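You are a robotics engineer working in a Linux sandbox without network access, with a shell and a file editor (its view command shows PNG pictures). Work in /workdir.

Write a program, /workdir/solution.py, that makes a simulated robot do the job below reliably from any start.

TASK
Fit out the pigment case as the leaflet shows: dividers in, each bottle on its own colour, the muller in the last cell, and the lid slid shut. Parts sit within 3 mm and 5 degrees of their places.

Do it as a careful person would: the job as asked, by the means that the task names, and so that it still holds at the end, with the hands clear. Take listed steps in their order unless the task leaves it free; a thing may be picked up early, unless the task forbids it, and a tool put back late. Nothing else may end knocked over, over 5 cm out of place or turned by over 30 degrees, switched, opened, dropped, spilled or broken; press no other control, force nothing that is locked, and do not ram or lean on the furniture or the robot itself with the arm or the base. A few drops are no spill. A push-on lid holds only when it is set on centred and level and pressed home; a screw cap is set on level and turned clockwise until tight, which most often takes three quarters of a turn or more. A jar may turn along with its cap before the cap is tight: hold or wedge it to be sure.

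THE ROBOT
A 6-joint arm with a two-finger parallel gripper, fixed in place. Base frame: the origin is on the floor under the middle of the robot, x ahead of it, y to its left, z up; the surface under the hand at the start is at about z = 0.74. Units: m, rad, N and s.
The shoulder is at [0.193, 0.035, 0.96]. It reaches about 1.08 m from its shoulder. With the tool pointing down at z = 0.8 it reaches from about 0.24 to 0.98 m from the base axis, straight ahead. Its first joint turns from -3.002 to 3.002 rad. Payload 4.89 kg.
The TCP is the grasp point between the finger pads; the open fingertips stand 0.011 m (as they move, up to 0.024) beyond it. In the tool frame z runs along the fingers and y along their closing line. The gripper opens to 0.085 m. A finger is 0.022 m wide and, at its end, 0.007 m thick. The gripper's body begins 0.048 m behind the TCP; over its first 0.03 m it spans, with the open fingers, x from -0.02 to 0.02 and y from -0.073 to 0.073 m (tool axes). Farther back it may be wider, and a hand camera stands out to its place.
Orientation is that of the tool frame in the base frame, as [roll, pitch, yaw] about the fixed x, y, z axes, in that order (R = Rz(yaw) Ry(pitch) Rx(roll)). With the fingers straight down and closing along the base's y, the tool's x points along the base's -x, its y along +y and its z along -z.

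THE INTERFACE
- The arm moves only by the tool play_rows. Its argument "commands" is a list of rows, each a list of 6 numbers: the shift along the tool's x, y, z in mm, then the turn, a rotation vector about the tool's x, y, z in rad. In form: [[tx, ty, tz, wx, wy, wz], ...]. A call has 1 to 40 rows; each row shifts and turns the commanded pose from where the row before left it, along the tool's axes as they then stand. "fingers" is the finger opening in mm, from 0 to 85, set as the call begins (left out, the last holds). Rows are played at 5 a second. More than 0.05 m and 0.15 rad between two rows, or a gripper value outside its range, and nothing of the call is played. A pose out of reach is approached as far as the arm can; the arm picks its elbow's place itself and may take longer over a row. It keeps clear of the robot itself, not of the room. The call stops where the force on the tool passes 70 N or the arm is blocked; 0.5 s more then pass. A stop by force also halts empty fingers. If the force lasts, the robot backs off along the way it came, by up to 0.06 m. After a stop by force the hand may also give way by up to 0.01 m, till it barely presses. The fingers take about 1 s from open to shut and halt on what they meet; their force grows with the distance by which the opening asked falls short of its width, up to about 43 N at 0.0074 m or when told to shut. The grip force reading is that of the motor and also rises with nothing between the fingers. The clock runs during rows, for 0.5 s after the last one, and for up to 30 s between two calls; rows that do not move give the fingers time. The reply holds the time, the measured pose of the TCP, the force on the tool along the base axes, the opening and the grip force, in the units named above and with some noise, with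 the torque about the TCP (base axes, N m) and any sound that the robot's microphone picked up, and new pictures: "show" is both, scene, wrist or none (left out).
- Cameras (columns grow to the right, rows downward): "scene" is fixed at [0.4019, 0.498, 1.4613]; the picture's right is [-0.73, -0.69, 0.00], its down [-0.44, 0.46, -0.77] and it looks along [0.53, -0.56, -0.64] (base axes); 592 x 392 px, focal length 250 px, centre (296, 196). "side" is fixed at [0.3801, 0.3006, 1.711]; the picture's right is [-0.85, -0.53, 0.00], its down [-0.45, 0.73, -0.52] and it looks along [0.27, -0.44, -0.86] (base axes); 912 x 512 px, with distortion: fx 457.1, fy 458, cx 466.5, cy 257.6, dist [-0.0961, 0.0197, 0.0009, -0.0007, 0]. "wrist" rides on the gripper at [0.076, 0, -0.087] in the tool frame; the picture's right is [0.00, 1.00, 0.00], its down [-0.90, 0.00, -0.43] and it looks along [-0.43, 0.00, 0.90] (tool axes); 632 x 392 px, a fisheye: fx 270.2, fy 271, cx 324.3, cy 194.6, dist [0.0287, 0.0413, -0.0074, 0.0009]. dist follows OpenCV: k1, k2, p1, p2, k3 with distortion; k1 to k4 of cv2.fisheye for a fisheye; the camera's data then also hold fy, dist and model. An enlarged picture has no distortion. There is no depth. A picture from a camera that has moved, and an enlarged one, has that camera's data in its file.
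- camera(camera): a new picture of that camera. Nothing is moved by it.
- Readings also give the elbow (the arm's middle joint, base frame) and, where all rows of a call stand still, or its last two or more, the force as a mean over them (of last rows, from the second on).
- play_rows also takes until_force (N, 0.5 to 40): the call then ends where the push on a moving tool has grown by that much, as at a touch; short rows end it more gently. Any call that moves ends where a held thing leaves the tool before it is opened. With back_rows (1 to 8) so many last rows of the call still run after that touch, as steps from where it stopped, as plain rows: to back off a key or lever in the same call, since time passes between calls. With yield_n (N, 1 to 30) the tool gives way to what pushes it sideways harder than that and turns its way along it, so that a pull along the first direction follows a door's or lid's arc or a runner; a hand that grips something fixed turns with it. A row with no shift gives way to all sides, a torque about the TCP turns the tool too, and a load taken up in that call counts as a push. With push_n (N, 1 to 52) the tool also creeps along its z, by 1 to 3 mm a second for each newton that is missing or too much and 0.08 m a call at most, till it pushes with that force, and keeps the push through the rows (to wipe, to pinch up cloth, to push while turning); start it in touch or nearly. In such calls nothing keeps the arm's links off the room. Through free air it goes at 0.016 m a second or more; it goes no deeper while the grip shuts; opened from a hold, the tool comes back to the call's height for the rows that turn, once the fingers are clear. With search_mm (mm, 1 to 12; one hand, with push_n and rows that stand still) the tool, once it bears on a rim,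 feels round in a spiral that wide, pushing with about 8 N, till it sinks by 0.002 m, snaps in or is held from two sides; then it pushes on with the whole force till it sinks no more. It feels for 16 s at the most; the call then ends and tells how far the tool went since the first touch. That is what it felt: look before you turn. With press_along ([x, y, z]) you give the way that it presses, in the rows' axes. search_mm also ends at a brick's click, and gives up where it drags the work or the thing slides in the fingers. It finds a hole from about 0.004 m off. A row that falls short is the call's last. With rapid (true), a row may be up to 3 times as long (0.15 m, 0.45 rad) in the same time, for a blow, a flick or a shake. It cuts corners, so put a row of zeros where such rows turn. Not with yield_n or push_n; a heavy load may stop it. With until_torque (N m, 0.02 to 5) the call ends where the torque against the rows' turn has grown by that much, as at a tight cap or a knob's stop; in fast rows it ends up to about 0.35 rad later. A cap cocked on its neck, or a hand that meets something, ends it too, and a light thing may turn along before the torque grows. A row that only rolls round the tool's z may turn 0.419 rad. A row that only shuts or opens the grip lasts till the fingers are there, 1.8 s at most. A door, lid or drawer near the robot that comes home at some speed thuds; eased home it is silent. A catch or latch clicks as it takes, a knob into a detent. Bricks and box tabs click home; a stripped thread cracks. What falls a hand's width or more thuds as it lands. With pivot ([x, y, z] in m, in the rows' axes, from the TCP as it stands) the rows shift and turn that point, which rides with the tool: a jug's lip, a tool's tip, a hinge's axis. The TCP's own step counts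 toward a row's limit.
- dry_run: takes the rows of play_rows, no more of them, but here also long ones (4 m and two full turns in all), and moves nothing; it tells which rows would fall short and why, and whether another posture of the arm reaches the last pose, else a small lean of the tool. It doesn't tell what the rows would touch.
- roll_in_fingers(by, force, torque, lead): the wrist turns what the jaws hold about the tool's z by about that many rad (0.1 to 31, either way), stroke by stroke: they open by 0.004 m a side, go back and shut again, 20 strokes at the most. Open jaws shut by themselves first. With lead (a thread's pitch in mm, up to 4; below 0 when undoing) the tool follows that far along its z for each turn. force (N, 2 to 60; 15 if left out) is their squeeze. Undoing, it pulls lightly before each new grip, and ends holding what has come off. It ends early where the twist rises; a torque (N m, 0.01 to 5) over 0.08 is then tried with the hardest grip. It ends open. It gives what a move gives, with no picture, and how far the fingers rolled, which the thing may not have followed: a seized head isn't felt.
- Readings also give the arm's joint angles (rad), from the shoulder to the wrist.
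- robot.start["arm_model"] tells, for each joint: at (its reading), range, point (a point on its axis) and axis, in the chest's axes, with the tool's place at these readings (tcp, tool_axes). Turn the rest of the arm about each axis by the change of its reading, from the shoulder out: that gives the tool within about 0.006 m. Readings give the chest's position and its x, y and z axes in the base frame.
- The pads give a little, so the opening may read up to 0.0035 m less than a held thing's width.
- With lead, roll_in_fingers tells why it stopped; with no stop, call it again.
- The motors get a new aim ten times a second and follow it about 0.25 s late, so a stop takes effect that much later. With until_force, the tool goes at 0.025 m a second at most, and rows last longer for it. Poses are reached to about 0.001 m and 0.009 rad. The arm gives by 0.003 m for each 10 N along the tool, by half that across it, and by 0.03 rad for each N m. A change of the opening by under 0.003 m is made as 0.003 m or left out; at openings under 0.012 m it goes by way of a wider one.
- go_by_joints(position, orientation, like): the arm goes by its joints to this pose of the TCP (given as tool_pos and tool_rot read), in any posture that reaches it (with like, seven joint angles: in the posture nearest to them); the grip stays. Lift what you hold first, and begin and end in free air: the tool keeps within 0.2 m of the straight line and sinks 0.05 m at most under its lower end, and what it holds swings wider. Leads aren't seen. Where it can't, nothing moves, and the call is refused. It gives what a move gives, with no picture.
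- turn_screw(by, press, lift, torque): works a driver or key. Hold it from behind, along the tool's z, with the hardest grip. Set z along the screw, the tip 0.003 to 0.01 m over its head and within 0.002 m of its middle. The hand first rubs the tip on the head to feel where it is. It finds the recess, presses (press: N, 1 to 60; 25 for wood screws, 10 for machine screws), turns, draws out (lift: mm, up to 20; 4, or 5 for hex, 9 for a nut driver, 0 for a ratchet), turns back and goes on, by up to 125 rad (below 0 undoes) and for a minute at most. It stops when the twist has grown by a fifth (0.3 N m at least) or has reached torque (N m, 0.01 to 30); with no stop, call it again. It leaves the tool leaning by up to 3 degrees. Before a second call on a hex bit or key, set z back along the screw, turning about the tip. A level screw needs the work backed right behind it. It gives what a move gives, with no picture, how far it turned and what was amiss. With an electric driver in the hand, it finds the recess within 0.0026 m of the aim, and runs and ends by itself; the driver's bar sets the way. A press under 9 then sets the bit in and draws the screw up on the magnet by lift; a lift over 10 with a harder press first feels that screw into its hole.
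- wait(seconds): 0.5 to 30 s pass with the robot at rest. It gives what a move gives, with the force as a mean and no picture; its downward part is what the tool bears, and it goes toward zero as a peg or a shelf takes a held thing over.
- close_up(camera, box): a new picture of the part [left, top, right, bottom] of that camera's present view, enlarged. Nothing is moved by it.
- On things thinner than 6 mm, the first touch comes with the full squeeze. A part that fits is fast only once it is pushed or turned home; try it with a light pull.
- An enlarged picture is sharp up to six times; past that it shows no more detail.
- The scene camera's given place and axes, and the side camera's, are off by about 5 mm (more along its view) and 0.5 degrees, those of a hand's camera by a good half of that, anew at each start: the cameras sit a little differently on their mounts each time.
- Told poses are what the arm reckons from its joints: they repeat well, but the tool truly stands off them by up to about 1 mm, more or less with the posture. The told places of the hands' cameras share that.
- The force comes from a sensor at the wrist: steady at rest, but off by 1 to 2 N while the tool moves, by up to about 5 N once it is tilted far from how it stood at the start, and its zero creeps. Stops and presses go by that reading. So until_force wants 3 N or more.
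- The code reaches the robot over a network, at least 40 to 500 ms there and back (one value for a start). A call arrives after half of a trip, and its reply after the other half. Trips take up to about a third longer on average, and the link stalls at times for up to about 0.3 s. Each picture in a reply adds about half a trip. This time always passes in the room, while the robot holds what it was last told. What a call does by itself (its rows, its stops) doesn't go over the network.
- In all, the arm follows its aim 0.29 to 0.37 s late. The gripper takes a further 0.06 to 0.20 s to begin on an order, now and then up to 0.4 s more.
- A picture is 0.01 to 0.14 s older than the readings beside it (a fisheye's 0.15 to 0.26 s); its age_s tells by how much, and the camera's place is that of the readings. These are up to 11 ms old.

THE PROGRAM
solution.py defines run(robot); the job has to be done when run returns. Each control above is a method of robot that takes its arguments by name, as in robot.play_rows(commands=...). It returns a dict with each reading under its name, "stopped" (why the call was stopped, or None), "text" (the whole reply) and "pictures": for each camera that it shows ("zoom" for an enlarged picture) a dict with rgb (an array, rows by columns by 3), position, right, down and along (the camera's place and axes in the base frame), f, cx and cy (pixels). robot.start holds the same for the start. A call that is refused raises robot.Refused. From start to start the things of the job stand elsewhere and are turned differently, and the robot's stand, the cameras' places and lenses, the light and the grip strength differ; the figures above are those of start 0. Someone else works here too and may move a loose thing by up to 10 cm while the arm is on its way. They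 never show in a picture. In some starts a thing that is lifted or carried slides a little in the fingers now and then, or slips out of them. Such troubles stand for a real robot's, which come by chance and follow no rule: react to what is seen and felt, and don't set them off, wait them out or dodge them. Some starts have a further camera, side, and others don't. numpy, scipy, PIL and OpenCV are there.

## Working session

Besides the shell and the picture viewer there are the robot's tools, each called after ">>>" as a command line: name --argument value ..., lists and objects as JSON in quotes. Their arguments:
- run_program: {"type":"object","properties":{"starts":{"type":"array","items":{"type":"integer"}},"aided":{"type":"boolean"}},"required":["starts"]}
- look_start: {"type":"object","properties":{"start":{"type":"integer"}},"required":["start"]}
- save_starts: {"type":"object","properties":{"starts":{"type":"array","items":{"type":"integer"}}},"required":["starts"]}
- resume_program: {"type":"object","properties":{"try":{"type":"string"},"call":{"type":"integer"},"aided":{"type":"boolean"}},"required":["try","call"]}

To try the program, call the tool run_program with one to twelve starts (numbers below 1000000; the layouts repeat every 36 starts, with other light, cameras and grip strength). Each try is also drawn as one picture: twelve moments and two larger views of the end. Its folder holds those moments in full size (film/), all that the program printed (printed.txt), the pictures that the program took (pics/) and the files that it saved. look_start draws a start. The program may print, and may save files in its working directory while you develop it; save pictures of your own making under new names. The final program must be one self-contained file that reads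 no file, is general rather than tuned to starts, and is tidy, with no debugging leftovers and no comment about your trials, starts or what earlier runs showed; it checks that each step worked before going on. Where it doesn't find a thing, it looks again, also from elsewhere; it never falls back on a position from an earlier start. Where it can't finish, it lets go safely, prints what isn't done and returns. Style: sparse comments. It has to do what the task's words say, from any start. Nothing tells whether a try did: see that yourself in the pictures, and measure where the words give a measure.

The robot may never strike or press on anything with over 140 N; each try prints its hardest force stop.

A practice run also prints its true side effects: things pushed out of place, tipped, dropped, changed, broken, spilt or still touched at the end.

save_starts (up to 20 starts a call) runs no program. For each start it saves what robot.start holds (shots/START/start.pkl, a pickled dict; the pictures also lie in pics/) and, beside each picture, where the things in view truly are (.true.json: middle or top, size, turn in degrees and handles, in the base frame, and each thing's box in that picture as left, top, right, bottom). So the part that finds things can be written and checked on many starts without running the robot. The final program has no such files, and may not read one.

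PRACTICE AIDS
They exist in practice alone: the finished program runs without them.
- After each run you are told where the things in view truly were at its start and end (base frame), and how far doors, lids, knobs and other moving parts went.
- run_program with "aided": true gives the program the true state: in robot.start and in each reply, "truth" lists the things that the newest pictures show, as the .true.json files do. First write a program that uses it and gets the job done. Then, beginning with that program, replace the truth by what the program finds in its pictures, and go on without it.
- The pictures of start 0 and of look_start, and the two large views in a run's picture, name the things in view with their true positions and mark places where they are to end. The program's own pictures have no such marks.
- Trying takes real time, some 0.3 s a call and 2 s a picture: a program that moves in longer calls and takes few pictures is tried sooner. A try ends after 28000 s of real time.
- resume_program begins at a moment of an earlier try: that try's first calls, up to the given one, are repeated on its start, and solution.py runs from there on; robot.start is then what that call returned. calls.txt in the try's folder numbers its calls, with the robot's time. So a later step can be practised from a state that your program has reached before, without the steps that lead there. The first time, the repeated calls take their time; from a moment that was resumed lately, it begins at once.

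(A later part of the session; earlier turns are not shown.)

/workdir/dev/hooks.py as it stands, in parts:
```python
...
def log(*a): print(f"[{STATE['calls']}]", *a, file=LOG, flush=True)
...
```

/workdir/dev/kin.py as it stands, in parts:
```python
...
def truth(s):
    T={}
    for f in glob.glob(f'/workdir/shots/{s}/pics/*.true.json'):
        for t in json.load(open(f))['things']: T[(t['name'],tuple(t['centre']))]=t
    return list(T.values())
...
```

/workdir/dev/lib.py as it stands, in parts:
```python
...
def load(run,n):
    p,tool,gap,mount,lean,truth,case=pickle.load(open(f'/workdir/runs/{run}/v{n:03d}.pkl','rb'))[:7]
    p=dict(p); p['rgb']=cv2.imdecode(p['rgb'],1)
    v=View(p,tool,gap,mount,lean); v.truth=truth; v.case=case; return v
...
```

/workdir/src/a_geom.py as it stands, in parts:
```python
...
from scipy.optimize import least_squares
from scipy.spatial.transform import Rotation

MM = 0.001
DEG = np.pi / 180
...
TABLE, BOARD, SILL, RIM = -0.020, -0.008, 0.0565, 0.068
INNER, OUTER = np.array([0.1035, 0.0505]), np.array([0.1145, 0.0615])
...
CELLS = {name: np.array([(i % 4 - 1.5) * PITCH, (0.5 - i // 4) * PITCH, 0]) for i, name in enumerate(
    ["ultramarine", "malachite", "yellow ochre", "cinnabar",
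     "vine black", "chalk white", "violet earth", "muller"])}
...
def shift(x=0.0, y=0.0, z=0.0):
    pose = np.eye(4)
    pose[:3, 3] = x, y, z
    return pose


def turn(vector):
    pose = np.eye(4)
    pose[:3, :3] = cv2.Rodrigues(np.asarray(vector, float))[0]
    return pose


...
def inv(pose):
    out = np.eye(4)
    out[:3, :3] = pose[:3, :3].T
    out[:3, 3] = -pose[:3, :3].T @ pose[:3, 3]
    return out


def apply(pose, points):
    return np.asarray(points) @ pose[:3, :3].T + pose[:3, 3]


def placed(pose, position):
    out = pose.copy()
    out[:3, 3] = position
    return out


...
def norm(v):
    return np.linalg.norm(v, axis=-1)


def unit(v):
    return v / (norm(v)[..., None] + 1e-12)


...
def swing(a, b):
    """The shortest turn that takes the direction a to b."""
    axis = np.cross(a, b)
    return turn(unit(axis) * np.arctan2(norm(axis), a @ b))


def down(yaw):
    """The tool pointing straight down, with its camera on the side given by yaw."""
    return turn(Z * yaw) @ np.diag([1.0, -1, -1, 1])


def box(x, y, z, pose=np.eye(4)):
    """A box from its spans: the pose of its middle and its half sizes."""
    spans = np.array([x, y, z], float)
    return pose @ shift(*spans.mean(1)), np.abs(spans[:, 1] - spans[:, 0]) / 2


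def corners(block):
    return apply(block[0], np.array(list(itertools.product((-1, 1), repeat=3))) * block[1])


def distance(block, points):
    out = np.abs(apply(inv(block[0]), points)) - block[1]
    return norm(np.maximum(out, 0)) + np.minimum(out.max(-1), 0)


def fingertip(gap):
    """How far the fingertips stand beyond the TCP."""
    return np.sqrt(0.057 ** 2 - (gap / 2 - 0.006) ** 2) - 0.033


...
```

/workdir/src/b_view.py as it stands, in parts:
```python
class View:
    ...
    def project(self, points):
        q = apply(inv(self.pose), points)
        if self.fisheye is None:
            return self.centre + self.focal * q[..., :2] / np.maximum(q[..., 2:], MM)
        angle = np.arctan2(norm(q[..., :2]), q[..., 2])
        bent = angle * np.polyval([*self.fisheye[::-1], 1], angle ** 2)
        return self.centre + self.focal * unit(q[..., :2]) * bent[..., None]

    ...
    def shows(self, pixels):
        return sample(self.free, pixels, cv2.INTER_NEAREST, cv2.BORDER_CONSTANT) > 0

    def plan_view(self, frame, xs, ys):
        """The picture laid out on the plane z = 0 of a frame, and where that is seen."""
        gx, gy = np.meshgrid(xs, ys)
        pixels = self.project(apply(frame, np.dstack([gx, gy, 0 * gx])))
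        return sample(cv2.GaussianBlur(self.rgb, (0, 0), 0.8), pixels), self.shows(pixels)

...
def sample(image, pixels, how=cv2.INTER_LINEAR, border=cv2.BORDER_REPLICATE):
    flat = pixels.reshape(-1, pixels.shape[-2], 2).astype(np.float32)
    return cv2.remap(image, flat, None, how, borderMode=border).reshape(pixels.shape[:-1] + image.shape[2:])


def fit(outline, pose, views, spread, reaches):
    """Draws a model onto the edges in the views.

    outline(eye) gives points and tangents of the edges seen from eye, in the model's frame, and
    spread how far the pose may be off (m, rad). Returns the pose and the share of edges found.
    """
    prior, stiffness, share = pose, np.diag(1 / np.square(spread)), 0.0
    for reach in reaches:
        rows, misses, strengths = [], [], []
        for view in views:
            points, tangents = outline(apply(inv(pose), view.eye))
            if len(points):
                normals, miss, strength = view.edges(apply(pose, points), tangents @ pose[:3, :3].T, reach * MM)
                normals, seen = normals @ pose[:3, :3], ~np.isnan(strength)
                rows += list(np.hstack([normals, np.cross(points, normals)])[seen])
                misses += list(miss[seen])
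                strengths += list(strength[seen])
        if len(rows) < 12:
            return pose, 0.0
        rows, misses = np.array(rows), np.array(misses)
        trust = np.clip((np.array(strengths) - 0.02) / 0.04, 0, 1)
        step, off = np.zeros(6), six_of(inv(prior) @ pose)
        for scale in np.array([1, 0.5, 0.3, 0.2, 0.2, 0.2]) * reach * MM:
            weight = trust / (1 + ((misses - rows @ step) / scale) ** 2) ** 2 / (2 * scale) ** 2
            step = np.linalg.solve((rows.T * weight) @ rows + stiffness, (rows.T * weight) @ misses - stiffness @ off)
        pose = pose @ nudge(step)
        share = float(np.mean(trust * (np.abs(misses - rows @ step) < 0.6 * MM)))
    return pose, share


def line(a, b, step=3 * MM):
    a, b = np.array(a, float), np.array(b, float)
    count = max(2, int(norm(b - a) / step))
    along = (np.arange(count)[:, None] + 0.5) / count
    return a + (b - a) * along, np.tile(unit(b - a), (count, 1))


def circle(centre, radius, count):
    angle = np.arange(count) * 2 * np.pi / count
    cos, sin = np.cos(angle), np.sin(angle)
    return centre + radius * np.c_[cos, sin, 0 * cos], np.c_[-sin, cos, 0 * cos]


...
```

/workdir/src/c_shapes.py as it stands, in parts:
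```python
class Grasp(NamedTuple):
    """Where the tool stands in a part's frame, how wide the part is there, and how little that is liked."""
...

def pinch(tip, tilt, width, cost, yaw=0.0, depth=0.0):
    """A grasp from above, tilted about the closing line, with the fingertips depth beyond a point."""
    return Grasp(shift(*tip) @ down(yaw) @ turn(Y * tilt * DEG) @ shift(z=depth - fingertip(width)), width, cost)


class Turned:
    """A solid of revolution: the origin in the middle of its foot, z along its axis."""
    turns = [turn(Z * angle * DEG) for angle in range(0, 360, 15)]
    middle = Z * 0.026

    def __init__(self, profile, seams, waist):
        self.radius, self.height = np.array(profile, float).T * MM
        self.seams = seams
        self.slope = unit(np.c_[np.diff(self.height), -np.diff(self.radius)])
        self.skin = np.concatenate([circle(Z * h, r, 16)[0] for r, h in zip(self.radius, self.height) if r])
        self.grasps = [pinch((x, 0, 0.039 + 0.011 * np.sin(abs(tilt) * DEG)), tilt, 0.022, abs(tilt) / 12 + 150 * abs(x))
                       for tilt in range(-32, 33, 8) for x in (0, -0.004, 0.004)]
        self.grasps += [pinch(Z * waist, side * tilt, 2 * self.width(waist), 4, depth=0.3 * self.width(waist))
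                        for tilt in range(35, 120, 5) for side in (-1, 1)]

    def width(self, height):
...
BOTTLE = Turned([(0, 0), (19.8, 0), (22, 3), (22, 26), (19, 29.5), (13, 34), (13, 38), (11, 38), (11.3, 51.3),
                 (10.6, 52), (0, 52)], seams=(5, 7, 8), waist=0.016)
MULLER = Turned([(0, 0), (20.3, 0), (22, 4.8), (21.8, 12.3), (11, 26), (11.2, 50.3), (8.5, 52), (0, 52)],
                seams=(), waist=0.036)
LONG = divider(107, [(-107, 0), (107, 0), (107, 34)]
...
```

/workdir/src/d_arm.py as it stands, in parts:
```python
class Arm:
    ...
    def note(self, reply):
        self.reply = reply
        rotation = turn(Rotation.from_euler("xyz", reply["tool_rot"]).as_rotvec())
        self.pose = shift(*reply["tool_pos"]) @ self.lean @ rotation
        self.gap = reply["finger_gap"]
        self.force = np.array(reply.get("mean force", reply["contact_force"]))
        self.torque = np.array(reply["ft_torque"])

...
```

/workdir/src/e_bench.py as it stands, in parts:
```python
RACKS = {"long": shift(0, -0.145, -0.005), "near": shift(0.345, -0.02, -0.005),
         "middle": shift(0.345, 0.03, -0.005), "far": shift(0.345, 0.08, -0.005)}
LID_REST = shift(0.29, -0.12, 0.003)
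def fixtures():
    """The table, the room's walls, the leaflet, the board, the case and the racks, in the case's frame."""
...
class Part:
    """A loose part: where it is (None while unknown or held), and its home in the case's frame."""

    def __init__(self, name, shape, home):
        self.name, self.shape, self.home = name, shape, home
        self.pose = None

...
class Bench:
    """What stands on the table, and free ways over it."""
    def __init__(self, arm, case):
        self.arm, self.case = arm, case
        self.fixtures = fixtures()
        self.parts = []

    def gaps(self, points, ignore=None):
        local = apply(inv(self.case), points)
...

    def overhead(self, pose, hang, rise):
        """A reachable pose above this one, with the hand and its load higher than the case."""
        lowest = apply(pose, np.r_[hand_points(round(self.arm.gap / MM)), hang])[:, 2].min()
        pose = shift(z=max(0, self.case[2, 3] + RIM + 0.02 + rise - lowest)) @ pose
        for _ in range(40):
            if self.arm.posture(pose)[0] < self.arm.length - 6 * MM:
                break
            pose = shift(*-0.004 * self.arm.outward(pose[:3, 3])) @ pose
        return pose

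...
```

View /workdir/pics/m.png

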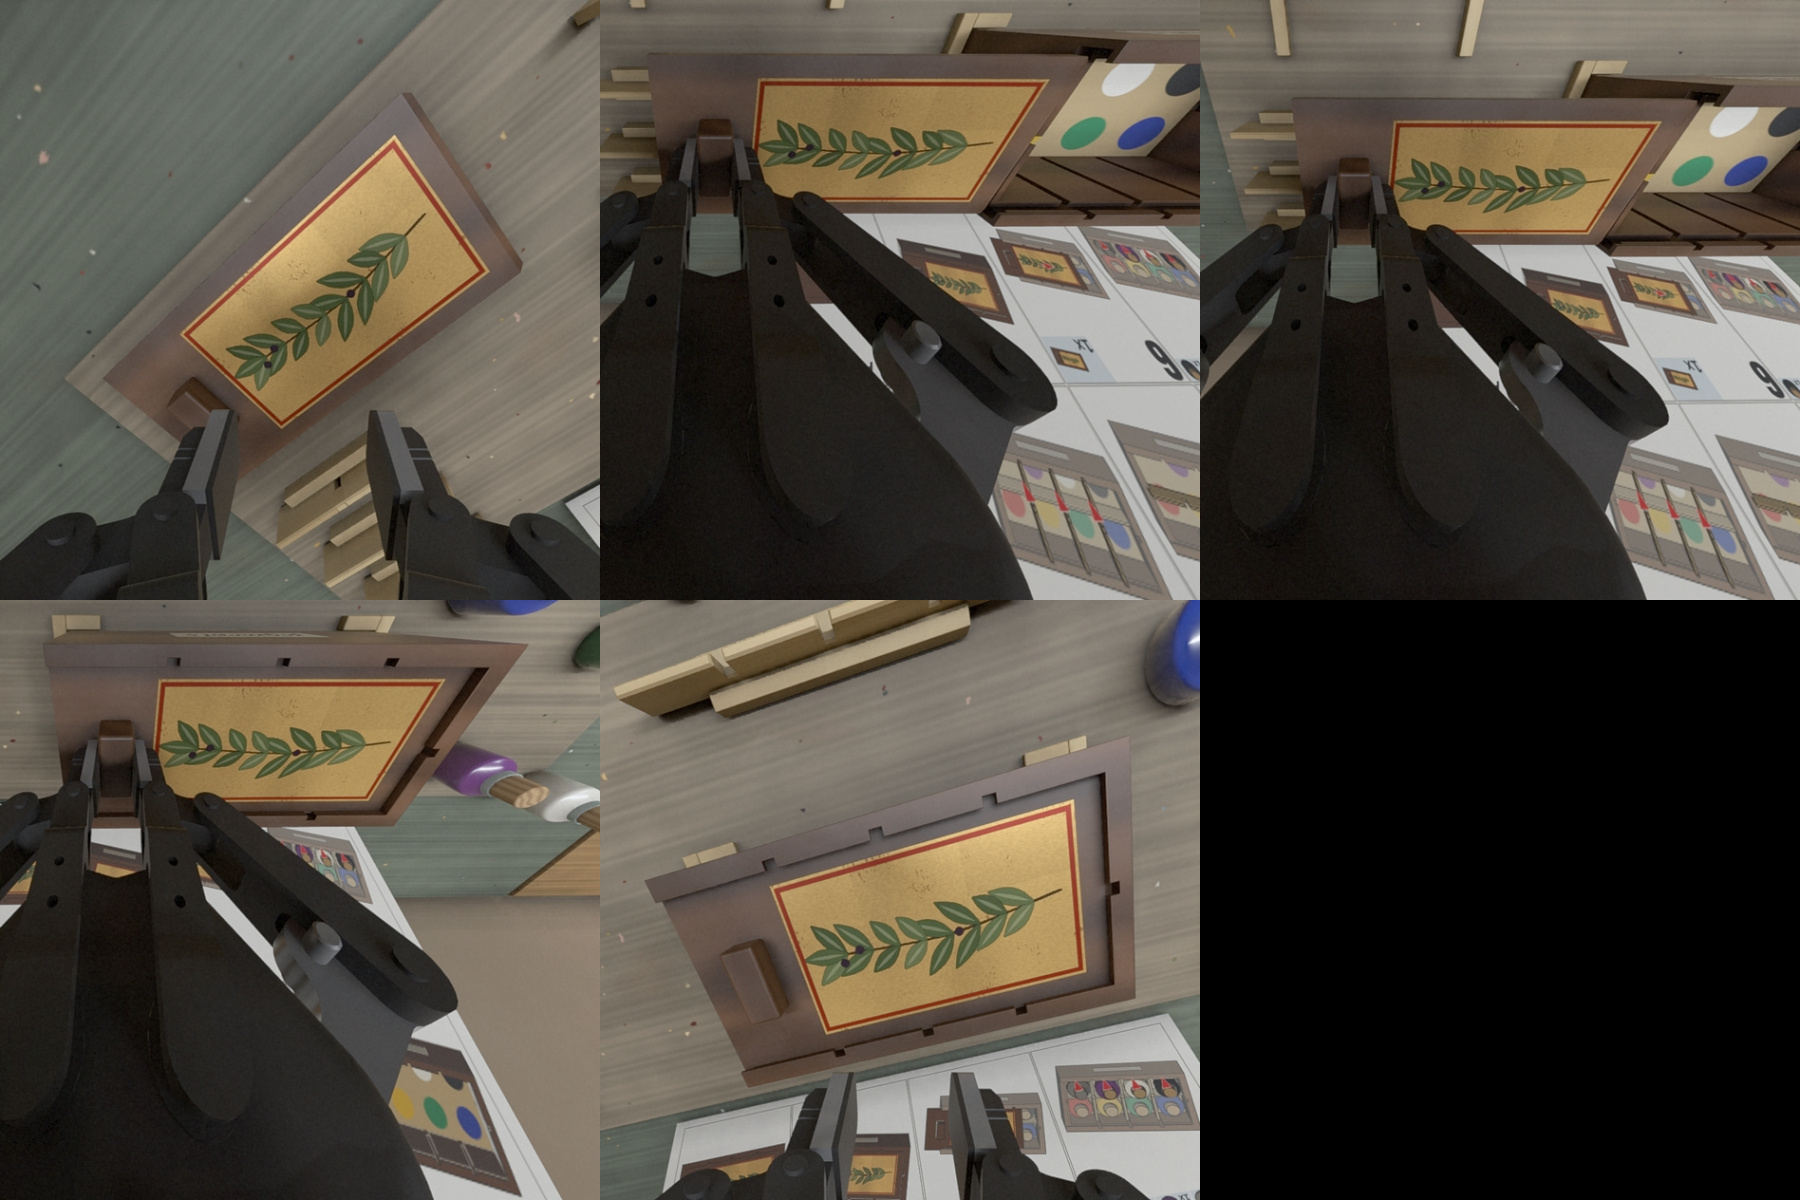

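```bash
cd /workdir && cat > dev/t6.py <<'EOF'
exec(open('dev/lib.py').read())
import os,collections
D=collections.defaultdict(list)
def feat(rgb):
    t=np.log(rgb+8); return np.stack([t[...,0]-t[...,1],t[...,2]-t[...,1],t.mean(-1)],-1)
for s in (0,2,4,5,9,19,27,29):
    row=[]
    for n in range(10,19):
        if not os.path.exists(f'runs/010_start{s}/v{n:03d}.pkl'): continue
        v=load(f'010_start{s}',n); K=v.case; F=feat(cv2.GaussianBlur(v.rgb,(0,0),1.0))
        def med(P):
            px=v.project(P); ok=v.shows(px)&(norm(P-v.eye)<.5)
            return np.median(sample(F,px)[ok],0) if ok.sum()>max(3,.05*len(P)) else None
        g=np.array([(x,y,TABLE) for x in np.arange(-.5,.5,.01) for y in np.arange(-.4,.3,.01) if not(-.39<x<.45 and -.21<y<.14) and not(x>-.24 and y>.1)])
        ref=med(apply(K,g))
        if ref is None: continue
        row.append(ref)
        b=med(apply(K,np.array([(x,y,BOARD) for x in np.arange(-.36,-.16,.01) for y in np.arange(-.18,.1,.01)])))
        if b is not None: D['board'].append(b-ref)
        for k,P in (('leaflet',apply(K@shift(0,.124,TABLE)@turn(-X*28*DEG),[(x,0,z) for x in np.arange(-.17,.2,.02) for z in (.01,.03,.05)])),('divider',apply(K@RACKS['long'],[(x,0,z) for x in np.arange(-.1,.1,.01) for z in (.02,.03)])),('label',apply(K@LID_REST,[(x,y,.003) for x in np.arange(-.08,.04,.01) for y in (-.03,.03)])),('lid',apply(K@LID_REST,[(x,y,.003) for x in np.arange(.06,.11,.01) for y in (-.04,.04)]))):
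            m=med(P)
            if m is not None: D[k].append(m-ref)
        for t in kin.truth(s):
            if 'bottle' in t['name'] or 'muller' in t['name']:
                c=np.array(t['centre']); e=unit(v.eye-c); R=swing(Z,e)
                m=med(c+apply(R,circle(np.zeros(3),.015,24)[0])-Z*(.008 if t['tilt']<30 else 0))
                if m is not None and v.shows(v.project(c+apply(R,circle(np.zeros(3),.02,8)[0]))).all(): D[t['name']].append(m-ref)
                if t['tilt']==0:
                    m=med(c+circle(Z*.026,.006,12)[0])
                    if m is not None: D['cork' if 'bottle' in t['name'] else 'mtop'].append(m-ref)
    row=np.array(row); print(s,row.mean(0),row.std(0))
for k,a in D.items(): a=np.array(a); print(f'{k:22s}',len(a),np.median(a,0),np.percentile(a,5,axis=0),np.percentile(a,95,axis=0))
EOF
python3 dev/t6.py
```

```text
0 [-0.07 -0.1   4.48] [0.   0.01 0.13]
2 [-0.11 -0.07  4.49] [0.   0.01 0.11]
4 [-0.08 -0.11  4.51] [0.   0.01 0.1 ]
5 [-0.03 -0.21  4.56] [0.   0.01 0.1 ]
9 [-0.07 -0.12  4.47] [0.   0.01 0.1 ]
19 [-0.06 -0.15  4.55] [0.   0.01 0.09]
27 [-0.02 -0.18  4.5 ] [0.   0.01 0.1 ]
29 [-0.01 -0.2   4.34] [0.   0.01 0.11]
board                  47 [ 0.16 -0.04  0.16] [ 0.15 -0.05 -0.04] [ 0.16 -0.01  0.28]
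leaflet                16 [0.08 0.09 0.48] [0.07 0.09 0.42] [0.08 0.1  0.67]
divider                32 [ 0.23 -0.21 -0.01] [ 0.2  -0.25 -0.24] [ 0.25 -0.16  0.34]
malachite bottle       16 [-0.39 -0.2  -0.07] [-0.68 -0.28 -0.34] [-0.27 -0.11  0.28]
yellow ochre bottle    18 [ 0.3  -0.76  0.06] [ 0.27 -1.1  -0.13] [ 0.33 -0.48  0.24]
cork                   79 [ 0.28 -0.19  0.27] [ 0.26 -0.21  0.1 ] [ 0.31 -0.18  0.57]
cinnabar bottle        17 [ 0.78 -0.12 -0.18] [ 0.42 -0.2  -0.37] [ 1.21 -0.05  0.09]
chalk white bottle     22 [0.08 0.08 0.61] [0.06 0.03 0.24] [0.11 0.09 0.73]
violet earth bottle    14 [ 0.4   0.55 -0.13] [ 0.33  0.44 -0.2 ] [0.6  0.75 0.12]
stone muller           20 [ 0.1   0.07 -0.07] [ 0.08  0.06 -0.22] [0.1  0.08 0.03]
mtop                   16 [0.09 0.09 0.3 ] [0.08 0.08 0.14] [0.09 0.11 0.47]
ultramarine bottle     20 [-0.04  0.68 -0.17] [-0.15  0.35 -0.4 ] [0.01 0.85 0.1 ]
label                  11 [ 0.32 -0.47  0.33] [ 0.31 -0.52  0.11] [ 0.35 -0.47  0.38]
lid                    8 [ 0.33 -0.06 -0.17] [ 0.33 -0.07 -0.34] [ 0.34 -0.05 -0.13]
vine black bottle      13 [ 0.11  0.07 -0.5 ] [ 0.08  0.02 -0.8 ] [ 0.15  0.1  -0.18]
```

```bash
cd /workdir && python3 - <<'EOF'
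s=open('src/c_shapes.py').read()
s=s.replace('''def pinch(tip, tilt, width, cost, yaw=0.0, depth=0.0):
    """A grasp from above, tilted about the closing line, with the fingertips depth beyond a point."""
    return Grasp(shift(*tip) @ down(yaw) @ turn(Y * tilt * DEG) @ shift(z=depth - fingertip(width)), width, cost)
''','''def pinch(tip, tilt, width, cost, yaw=0, roll=0, depth=0.0):
    """A grasp from above, tilted about the closing line, with the fingertips depth beyond a point."""
    pose = shift(*tip) @ turn(X * roll * DEG) @ down(yaw * DEG) @ turn(Y * tilt * DEG)
    return Grasp(pose @ shift(z=depth - fingertip(width)), width, cost)
''')
s=s.replace('''    middle = Z * 0.026

    def __init__(self, profile, seams, waist):''','''    middle = Z * 0.026
    rests = [[turn(Z * yaw * DEG) @ turn(Y * tilt * DEG) for yaw in range(0, 360, 20 if tilt % 180 else 360)]
             for tilt in (0, 22, 55, 90, 112, 140, 180)]

    def __init__(self, profile, seams, waist, cork):''')
s=s.replace('''        self.grasps = [pinch((x, 0, 0.039''','''        self.patches = {"own": self.skin[self.skin[:, 2] < cork - 5 * MM], "wood": self.skin[self.skin[:, 2] >= cork]}
        self.grasps = [pinch((x, 0, 0.039''')
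s=s.replace("seams=(5, 7, 8), waist=0.016)","seams=(5, 7, 8), waist=0.016, cork=0.0379)").replace("seams=(), waist=0.036)","seams=(), waist=0.036, cork=np.inf)")
open('src/c_shapes.py','w').write(s)
s=open('src/e_bench.py').read()
s=s.replace('''    def __init__(self, name, shape, home):
        self.name, self.shape, self.home = name, shape, home
''','''    def __init__(self, name, shape, paint, home):
        self.name, self.shape, self.paint, self.home = name, shape, paint, home
''')
s=s.replace('''    def overhead(self''','''    def rested(self, shape, pose, way=Z):
        """The pose moved along a way till the shape lies on the board or the table."""
        points = apply(inv(self.case) @ pose, shape.skin)
        over_board = distance(self.fixtures[4], points * [1, 1, 0] + Z * (BOARD - MM)) < 0
        return shift(*way / way[2] * (np.where(over_board, BOARD, TABLE) - points[:, 2]).max()) @ pose

    def overhead(self''')
s=s.replace('''        self.parts = []
''','''        self.parts = []
        self.cast, self.table_tint = np.zeros(2), np.zeros(2)
''')
open('src/e_bench.py','w').write(s)
EOF
cat > src/f_find.py <<'EOF'


# Logarithms of red and of blue over green, in white light.
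PIGMENTS = {"ultramarine": (-0.13, 0.6), "malachite": (-0.48, -0.28), "yellow ochre": (0.24, -0.9),
            "cinnabar": (0.75, -0.2), "violet earth": (0.31, 0.47)}
MATERIALS = {"grey": (0, 0), "board": (0.07, -0.125), "wood": (0.17, -0.285), "walnut": (0.24, -0.145)}


def tint_of(rgb):
    tone = np.log(rgb + 8)
    return tone[..., ::2] - tone[..., 1:2]


def learn_light(bench, view):
    """Takes the colour cast from the board, and the table's tint from the strip in front of it."""
    xs = np.arange(-0.35, 0.1, 0.005)
    tints = []
    for ys, height in ((np.arange(-0.18, -0.1, 0.005), BOARD), (np.arange(-0.3, -0.21, 0.005), TABLE)):
        flat, seen = view.plan_view(bench.case @ shift(z=height), xs, ys)
        tints.append(np.median(tint_of(flat[seen]), 0))
    bench.cast = tints[0] - MATERIALS["board"]
    bench.table_tint = tints[1] - bench.cast


class Chart:
    """A view laid out flat over the table and sorted by material."""
    STEP, LEVEL = 1.5 * MM, 0.01

    def __init__(self, bench, view, centre, half):
        self.bench, self.view = bench, view
        self.frame = bench.case @ shift(*apply(inv(bench.case), centre)[:2] - half, self.LEVEL)
        span = np.arange(0, 2 * half, self.STEP)
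        flat, seen = view.plan_view(self.frame, span, span)
        self.seen = seen.astype(np.float32)
        for block in (bench.fixtures[3], box(*np.c_[-OUTER, OUTER], (BOARD, RIM))):
            self.paint(self.seen, self.pixels(apply(bench.case, corners(block))), 0)
        known = [*MATERIALS.items(), ("table", bench.table_tint)]
        known += [(name, np.multiply(tint, depth)) for name, tint in PIGMENTS.items() for depth in (0.55, 1, 1.6)]
        tint = cv2.GaussianBlur(tint_of(flat), (0, 0), 0.7) - bench.cast
        nearest = cKDTree([value for _, value in known]).query(tint)[1]
        names = np.array([name for name, _ in known])
        self.layers = {name: (names == name)[nearest] * self.seen for name in set(names)}
        light, ground = np.log(flat + 8).mean(-1), self.layers["board"] + self.layers["table"]
        light -= cv2.blur(light * ground, (71, 71)) / (cv2.blur(ground, (71, 71)) + 1e-4)
        for name, low, high in (("chalk white", 0.2, 9), ("vine black", -9, -0.15), ("muller", -0.5, 0.55)):
            self.layers[name] = self.layers["grey"] * np.where((low < light) & (light < high), 1, 0.3).astype(np.float32)

    def pixels(self, points):
        points, eye = apply(inv(self.frame), points), apply(inv(self.frame), self.view.eye)
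        return (eye + (points - eye) * eye[2] / np.maximum(eye[2] - points[..., 2:], 0.02))[..., :2] / self.STEP

    @staticmethod
    def paint(image, pixels, value):
        cv2.fillConvexPoly(image, cv2.convexHull((pixels * 8).round().astype(np.int32)), value, shift=3)

    def seeds(self, part):
        """Points where the part's colour gathers."""
        layer = self.layers[part.paint]
        worth = cv2.GaussianBlur(layer, (0, 0), 8) - 0.8 * cv2.blur(layer, (61, 61))
        for _ in range(4):
            _, best, _, where = cv2.minMaxLoc(worth)
            if best > 0.12:
                yield apply(self.frame, np.r_[where, 0] * self.STEP)
            cv2.circle(worth, where, 26, 0, -1)

    def match(self, part, pose):
        """Slides the part over the table to where its colours agree best: the agreement and the pose."""
        patches = [(part.paint if name == "own" else name, apply(pose, points))
                   for name, points in part.shape.patches.items() if len(points)]
        patches.sort(key=lambda patch: -norm(patch[1].mean(0) - self.view.eye))
        drawn = [self.pixels(points) for _, points in patches]
        low, high = (np.concatenate(drawn).min(0) - 4).astype(int), (np.concatenate(drawn).max(0) + 5).astype(int)
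        labels, play = np.zeros((high - low)[::-1], np.uint8), 14
        for i, pixels in enumerate(drawn):
            self.paint(labels, pixels - low, i + 1)

        def total(layer, mask):
            crop = cv2.warpAffine(layer, np.c_[np.eye(2), play - low], tuple(high - low + 2 * play))
            return cv2.matchTemplate(crop, mask.astype(np.float32), cv2.TM_CCORR)

        def share(name, mask):
            return total(self.layers[name], mask) / np.maximum(total(self.seen, mask), 0.7 * mask.sum() + 1)

        ring = (cv2.dilate(labels, np.ones((5, 5))) > 0) & (labels == 0)
        weights = np.sqrt(np.bincount(labels.ravel(), minlength=len(patches) + 1)[1:])
        score = sum(weight * share(name, labels == i + 1) for i, ((name, _), weight)
                    in enumerate(zip(patches, weights))) / weights.sum() - share(part.paint, ring)
        _, best, _, where = cv2.minMaxLoc(score)
        return best, shift(*self.frame[:3, :2] @ np.subtract(where, play) * self.STEP) @ pose

    def find(self, part):
        """The part's pose, or None."""
        shape, bench, trials = part.shape, self.bench, []
        for seed, family in itertools.product(self.seeds(part), shape.rests):
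            sight = self.view.eye - seed
            poses = [bench.rested(shape, placed(bench.case @ rest, seed) @ shift(*-shape.middle), sight) for rest in family]
            trials += sorted((self.match(part, pose) for pose in poses), key=lambda trial: -trial[0])[:3]
        trials.sort(key=lambda trial: -trial[0])
        best, mark = None, 1.0
        self.notes = []
        for colour, pose in trials[:7]:
            if colour > max(0.35, trials[0][0] - 0.2):
                for reaches in ((5, 3), (2, 1.2, 1.2)):
                    pose = bench.rested(shape, pose, self.view.eye - pose[:3, 3])
                    pose, edges = refit(shape, pose, [self.view], 0.004, 0.001, 0.15, reaches)
                colour = self.match(part, pose)[0]
                self.notes.append((round(colour, 2), round(edges, 2), round(np.arccos(pose[2, 2]) / DEG)))
                if colour + edges > mark and edges > 0.4:
                    best, mark = pose, colour + edges
                    self.note = self.notes[-1]
        return best
EOF
python3 - <<'EOF'
s=open('/workdir/src/b_view.py').read()
s=s.replace('''    spread how far the pose may be off (m, rad). Returns the pose and the share of edges found.
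    """
    prior, stiffness, share = pose, np.diag(1 / np.square(spread)), 0.0
''','''    spread how far the pose may be off (m, rad). Returns the pose and the share of edges found.
    """
    prior, stiffness, share = pose, np.diag(1 / np.square(spread)), 0.0
''')
s=s.replace('''def line(a, b''','''def refit(shape, pose, views, across, upward, angle, reaches):
    """A fit about the shape's middle, with the spreads given in the base's axes."""
    frame = shift(*apply(pose, shape.middle))
    inner = inv(frame) @ pose

    def outline(eye):
        points, tangents = shape.outline(apply(inv(inner), eye))
        return apply(inner, points), tangents @ inner[:3, :3].T

    frame, share = fit(outline, frame, views, [across, across, upward] + [angle] * 3, reaches)
    return frame @ inner, share


def line(a, b''')
open('/workdir/src/b_view.py','w').write(s)
s=open('/workdir/src/a_geom.py').read()
s=s.replace("from scipy.spatial.transform","from scipy.spatial import cKDTree\nfrom scipy.spatial.transform")
open('/workdir/src/a_geom.py','w').write(s)
EOF
cat > dev/t7.py <<'EOF'
exec(open('dev/lib.py').read())
import os
ok=[];
for s in eval(sys.argv[1]):
    b=None
    for n in range(10,19):
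        if n==12 or not os.path.exists(f'runs/010_start{s}/v{n:03d}.pkl'): continue
        v=load(f'010_start{s}',n)
        if b is None: b=Bench(None,v.case); learn_light(b,load(f'010_start{s}',11))
        t0=time.time(); ch=Chart(b,v,v.eye,.45 if n<13 else .25)
        for name in CELLS:
            t=[t for t in kin.truth(s) if name in t['name']][0]; c=np.array(t['centre'])
            vis=v.shows(v.project(c+circle(np.zeros(3),.02,12)[0])).mean()
            part=Part(name,MULLER if name=='muller' else BOTTLE,name,None); p=ch.find(part)
            if p is None:
                if vis>.8: print(s,n,name,'MISSED',t['tilt'],round(norm(c-v.eye),2),ch.notes[:3])
                continue
            e=(apply(p,Z*.026)-c)*1000; dt=np.arccos(p[2,2])/DEG-t['tilt']
            if norm(e)>4 or abs(dt)>8: print(s,n,name,'BAD',e,round(dt),t['tilt'],round(vis,1),round(norm(c-v.eye),2),ch.note)
            else: ok.append((n>12,name=='muller',norm(e),abs(dt),*ch.note[:2]))
    print(s,time.time()-t0)
ok=np.array(ok)
for a in (0,1):
  for m in (0,1):
    o=ok[(ok[:,0]==a)&(ok[:,1]==m)][:,2:]; print(a,m,len(o),np.median(o,0),o.min(0),o.max(0))
EOF
python3 dev/t7.py "(0,2,4,5)" > /tmp/a.txt 2>&1 & python3 dev/t7.py "(9,19,27,29)" 2>&1 | tail -30; wait; tail -30 /tmp/a.txt
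```

```text
19 11 ultramarine BAD [-1.12  1.17  5.58] 22 113 1.0 0.38 (0.79, 0.41, 135)
19 11 cinnabar BAD [ 4.2   1.28 -0.44] 18 92 1.0 0.36 (0.69, 0.51, 110)
19 11 vine black BAD [   7.78 -191.24    0.75] 84 23 0.0 0.54 (0.51, 0.59, 107)
19 11 violet earth BAD [ -3.88 -15.9    5.95] 53 92 1.0 0.47 (0.88, 0.51, 145)
19 15 chalk white BAD [100.8  225.73  -6.38] 23 0 0.0 0.32 (0.46, 0.94, 23)
19 16 malachite BAD [-0.86  0.52  5.39] 23 0 0.5 0.26 (0.57, 0.69, 23)
19 16 yellow ochre BAD [ -6.45 -11.33   0.64] 169 0 0.3 0.29 (0.4, 0.86, 169)
19 16 vine black BAD [   3.01 -198.13    6.44] 119 23 0.0 0.36 (0.46, 0.68, 142)
19 17 yellow ochre BAD [-10.48   5.37   0.77] 143 0 0.5 0.29 (0.6, 0.8, 143)
19 18 chalk white BAD [-0.34 -0.25  2.99] 9 0 0.8 0.24 (0.8, 0.75, 9)
19 1.594810962677002
27 10 yellow ochre BAD [0.75 2.5  0.85] 142 0 1.0 0.35 (0.59, 0.43, 142)
27 13 cinnabar BAD [-4.23 -6.04  0.5 ] 138 0 0.6 0.29 (0.62, 0.82, 138)
27 16 malachite BAD [ -1.96 -11.45  -0.25] 136 0 0.2 0.34 (0.36, 0.73, 136)
27 16 cinnabar BAD [-1.46  3.57 -5.36] 116 0 0.5 0.3 (0.5, 0.91, 116)
27 2.572096347808838
29 10 vine black MISSED 0 0.38 [(0.69, 0.14, 136), (0.69, 0.19, 129), (0.67, 0.12, 133)]
29 10 chalk white BAD [0.32 2.1  3.83] 13 0 1.0 0.36 (0.67, 0.54, 13)
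29 11 malachite BAD [-11.08   1.66   1.1 ] 141 0 0.7 0.49 (0.82, 0.59, 141)
29 11 violet earth BAD [-9.81 -1.87  0.45] 135 0 0.5 0.49 (0.8, 0.5, 135)
29 13 vine black BAD [1.66 1.13 5.15] 20 0 0.7 0.26 (0.49, 0.58, 20)
29 13 violet earth BAD [-7.65  4.87  0.85] 141 0 0.4 0.28 (0.52, 0.86, 141)
29 15 chalk white BAD [173.29   2.11   2.38] 7 0 0.0 0.22 (0.52, 0.65, 7)
29 16 vine black BAD [-262.01  -90.64  -11.2 ] 137 0 0.0 0.31 (0.38, 0.65, 137)
29 16 muller BAD [8.07 2.28 5.95] -20 22 0.5 0.26 (0.86, 0.74, 2)
29 1.2911944389343262
0 0 24 [2.36 2.8  0.72 0.48] [0.45 0.29 0.55 0.42] [3.95 7.68 0.81 0.67]
0 1 6 [1.33 1.66 0.83 0.61] [1.1  0.2  0.72 0.5 ] [3.25 3.89 0.86 0.77]
1 0 41 [1.18 0.48 0.78 0.91] [0.2  0.04 0.57 0.54] [3.74 7.33 0.86 0.99]
1 1 6 [1.31 0.92 0.82 0.78] [0.83 0.23 0.74 0.66] [2.44 3.59 0.86 0.89]
0 13 yellow ochre BAD [ 2.46  2.54 -5.61] 113 0 0.6 0.31 (0.61, 0.89, 113)
0 13 vine black BAD [-278.73 -162.75   13.35] -5 113 0.0 0.5 (0.43, 0.74, 108)
0 13 violet earth BAD [2.02 0.79 2.82] 9 0 1.0 0.26 (0.77, 0.69, 9)
0 13 muller BAD [ 6.75 -1.98 -6.69] 106 0 0.9 0.28 (0.88, 0.75, 106)
0 1.6772935390472412
2 10 vine black MISSED 0 0.39 [(0.58, 0.37, 2), (0.55, 0.31, 12), (0.54, 0.28, 13)]
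2 14 malachite BAD [ 4.87  1.06 -5.6 ] 112 0 0.5 0.28 (0.45, 0.76, 112)
2 16 chalk white BAD [160.29   1.23   1.23] 5 0 0.0 0.25 (0.51, 0.69, 5)
2 18 vine black BAD [2.06 0.34 5.09] 20 0 1.0 0.27 (0.58, 0.67, 20)
2 2.298762321472168
4 11 yellow ochre MISSED 0 0.37 [(0.77, 0.39, 1), (0.6, 0.24, 22), (0.59, 0.27, 22)]
4 11 vine black BAD [2.72 2.8  1.88] 9 0 1.0 0.37 (0.61, 0.47, 9)
4 11 violet earth BAD [-10.88  -1.17   0.59] 144 0 0.7 0.5 (0.83, 0.56, 144)
4 11 muller BAD [2.16 3.07 1.92] 2 106 1.0 0.4 (0.69, 0.5, 108)
4 13 yellow ochre BAD [   9.38 -361.68    0.75] 142 0 0.0 0.31 (0.53, 0.53, 142)
4 14 malachite BAD [ 4.    2.15 -5.53] 109 0 0.6 0.3 (0.51, 0.81, 109)
4 16 vine black BAD [ 1.96 -0.15  4.54] 21 0 0.8 0.25 (0.69, 0.71, 21)
4 1.882544755935669
5 10 malachite BAD [-4.61 -6.6   6.87] 28 113 1.0 0.43 (0.79, 0.43, 141)
5 10 vine black MISSED 0 0.36 [(0.68, 0.1, 92), (0.7, 0.18, 135), (0.68, 0.19, 109)]
5 11 cinnabar BAD [-0.81  1.03  5.78] 21 113 1.0 0.38 (0.73, 0.42, 134)
5 11 vine black MISSED 0 0.44 [(0.56, 0.3, 19), (0.54, 0.21, 15), (0.52, 0.41, 2)]
5 11 muller BAD [  6.29   8.84 -16.53] 115 0 1.0 0.39 (0.63, 0.67, 115)
5 16 yellow ochre BAD [-5.94 -3.41  4.77] 16 0 0.3 0.28 (0.36, 0.86, 16)
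5 16 chalk white BAD [222.81   3.17  18.81] -110 113 0.0 0.31 (0.46, 0.71, 3)
5 1.7515852451324463
0 0 25 [1.81 2.5  0.72 0.49] [0.33 0.68 0.6  0.42] [3.5  5.64 0.82 0.7 ]
0 1 4 [1.53 1.87 0.83 0.74] [0.83 1.12 0.66 0.62] [2.1  2.56 0.86 0.77]
1 0 39 [1.09 0.5  0.78 0.9 ] [0.34 0.   0.35 0.6 ] [3.35 5.06 0.87 0.99]
1 1 8 [0.84 0.65 0.79 0.82] [0.36 0.36 0.58 0.75] [1.23 1.19 0.91 0.93]
```

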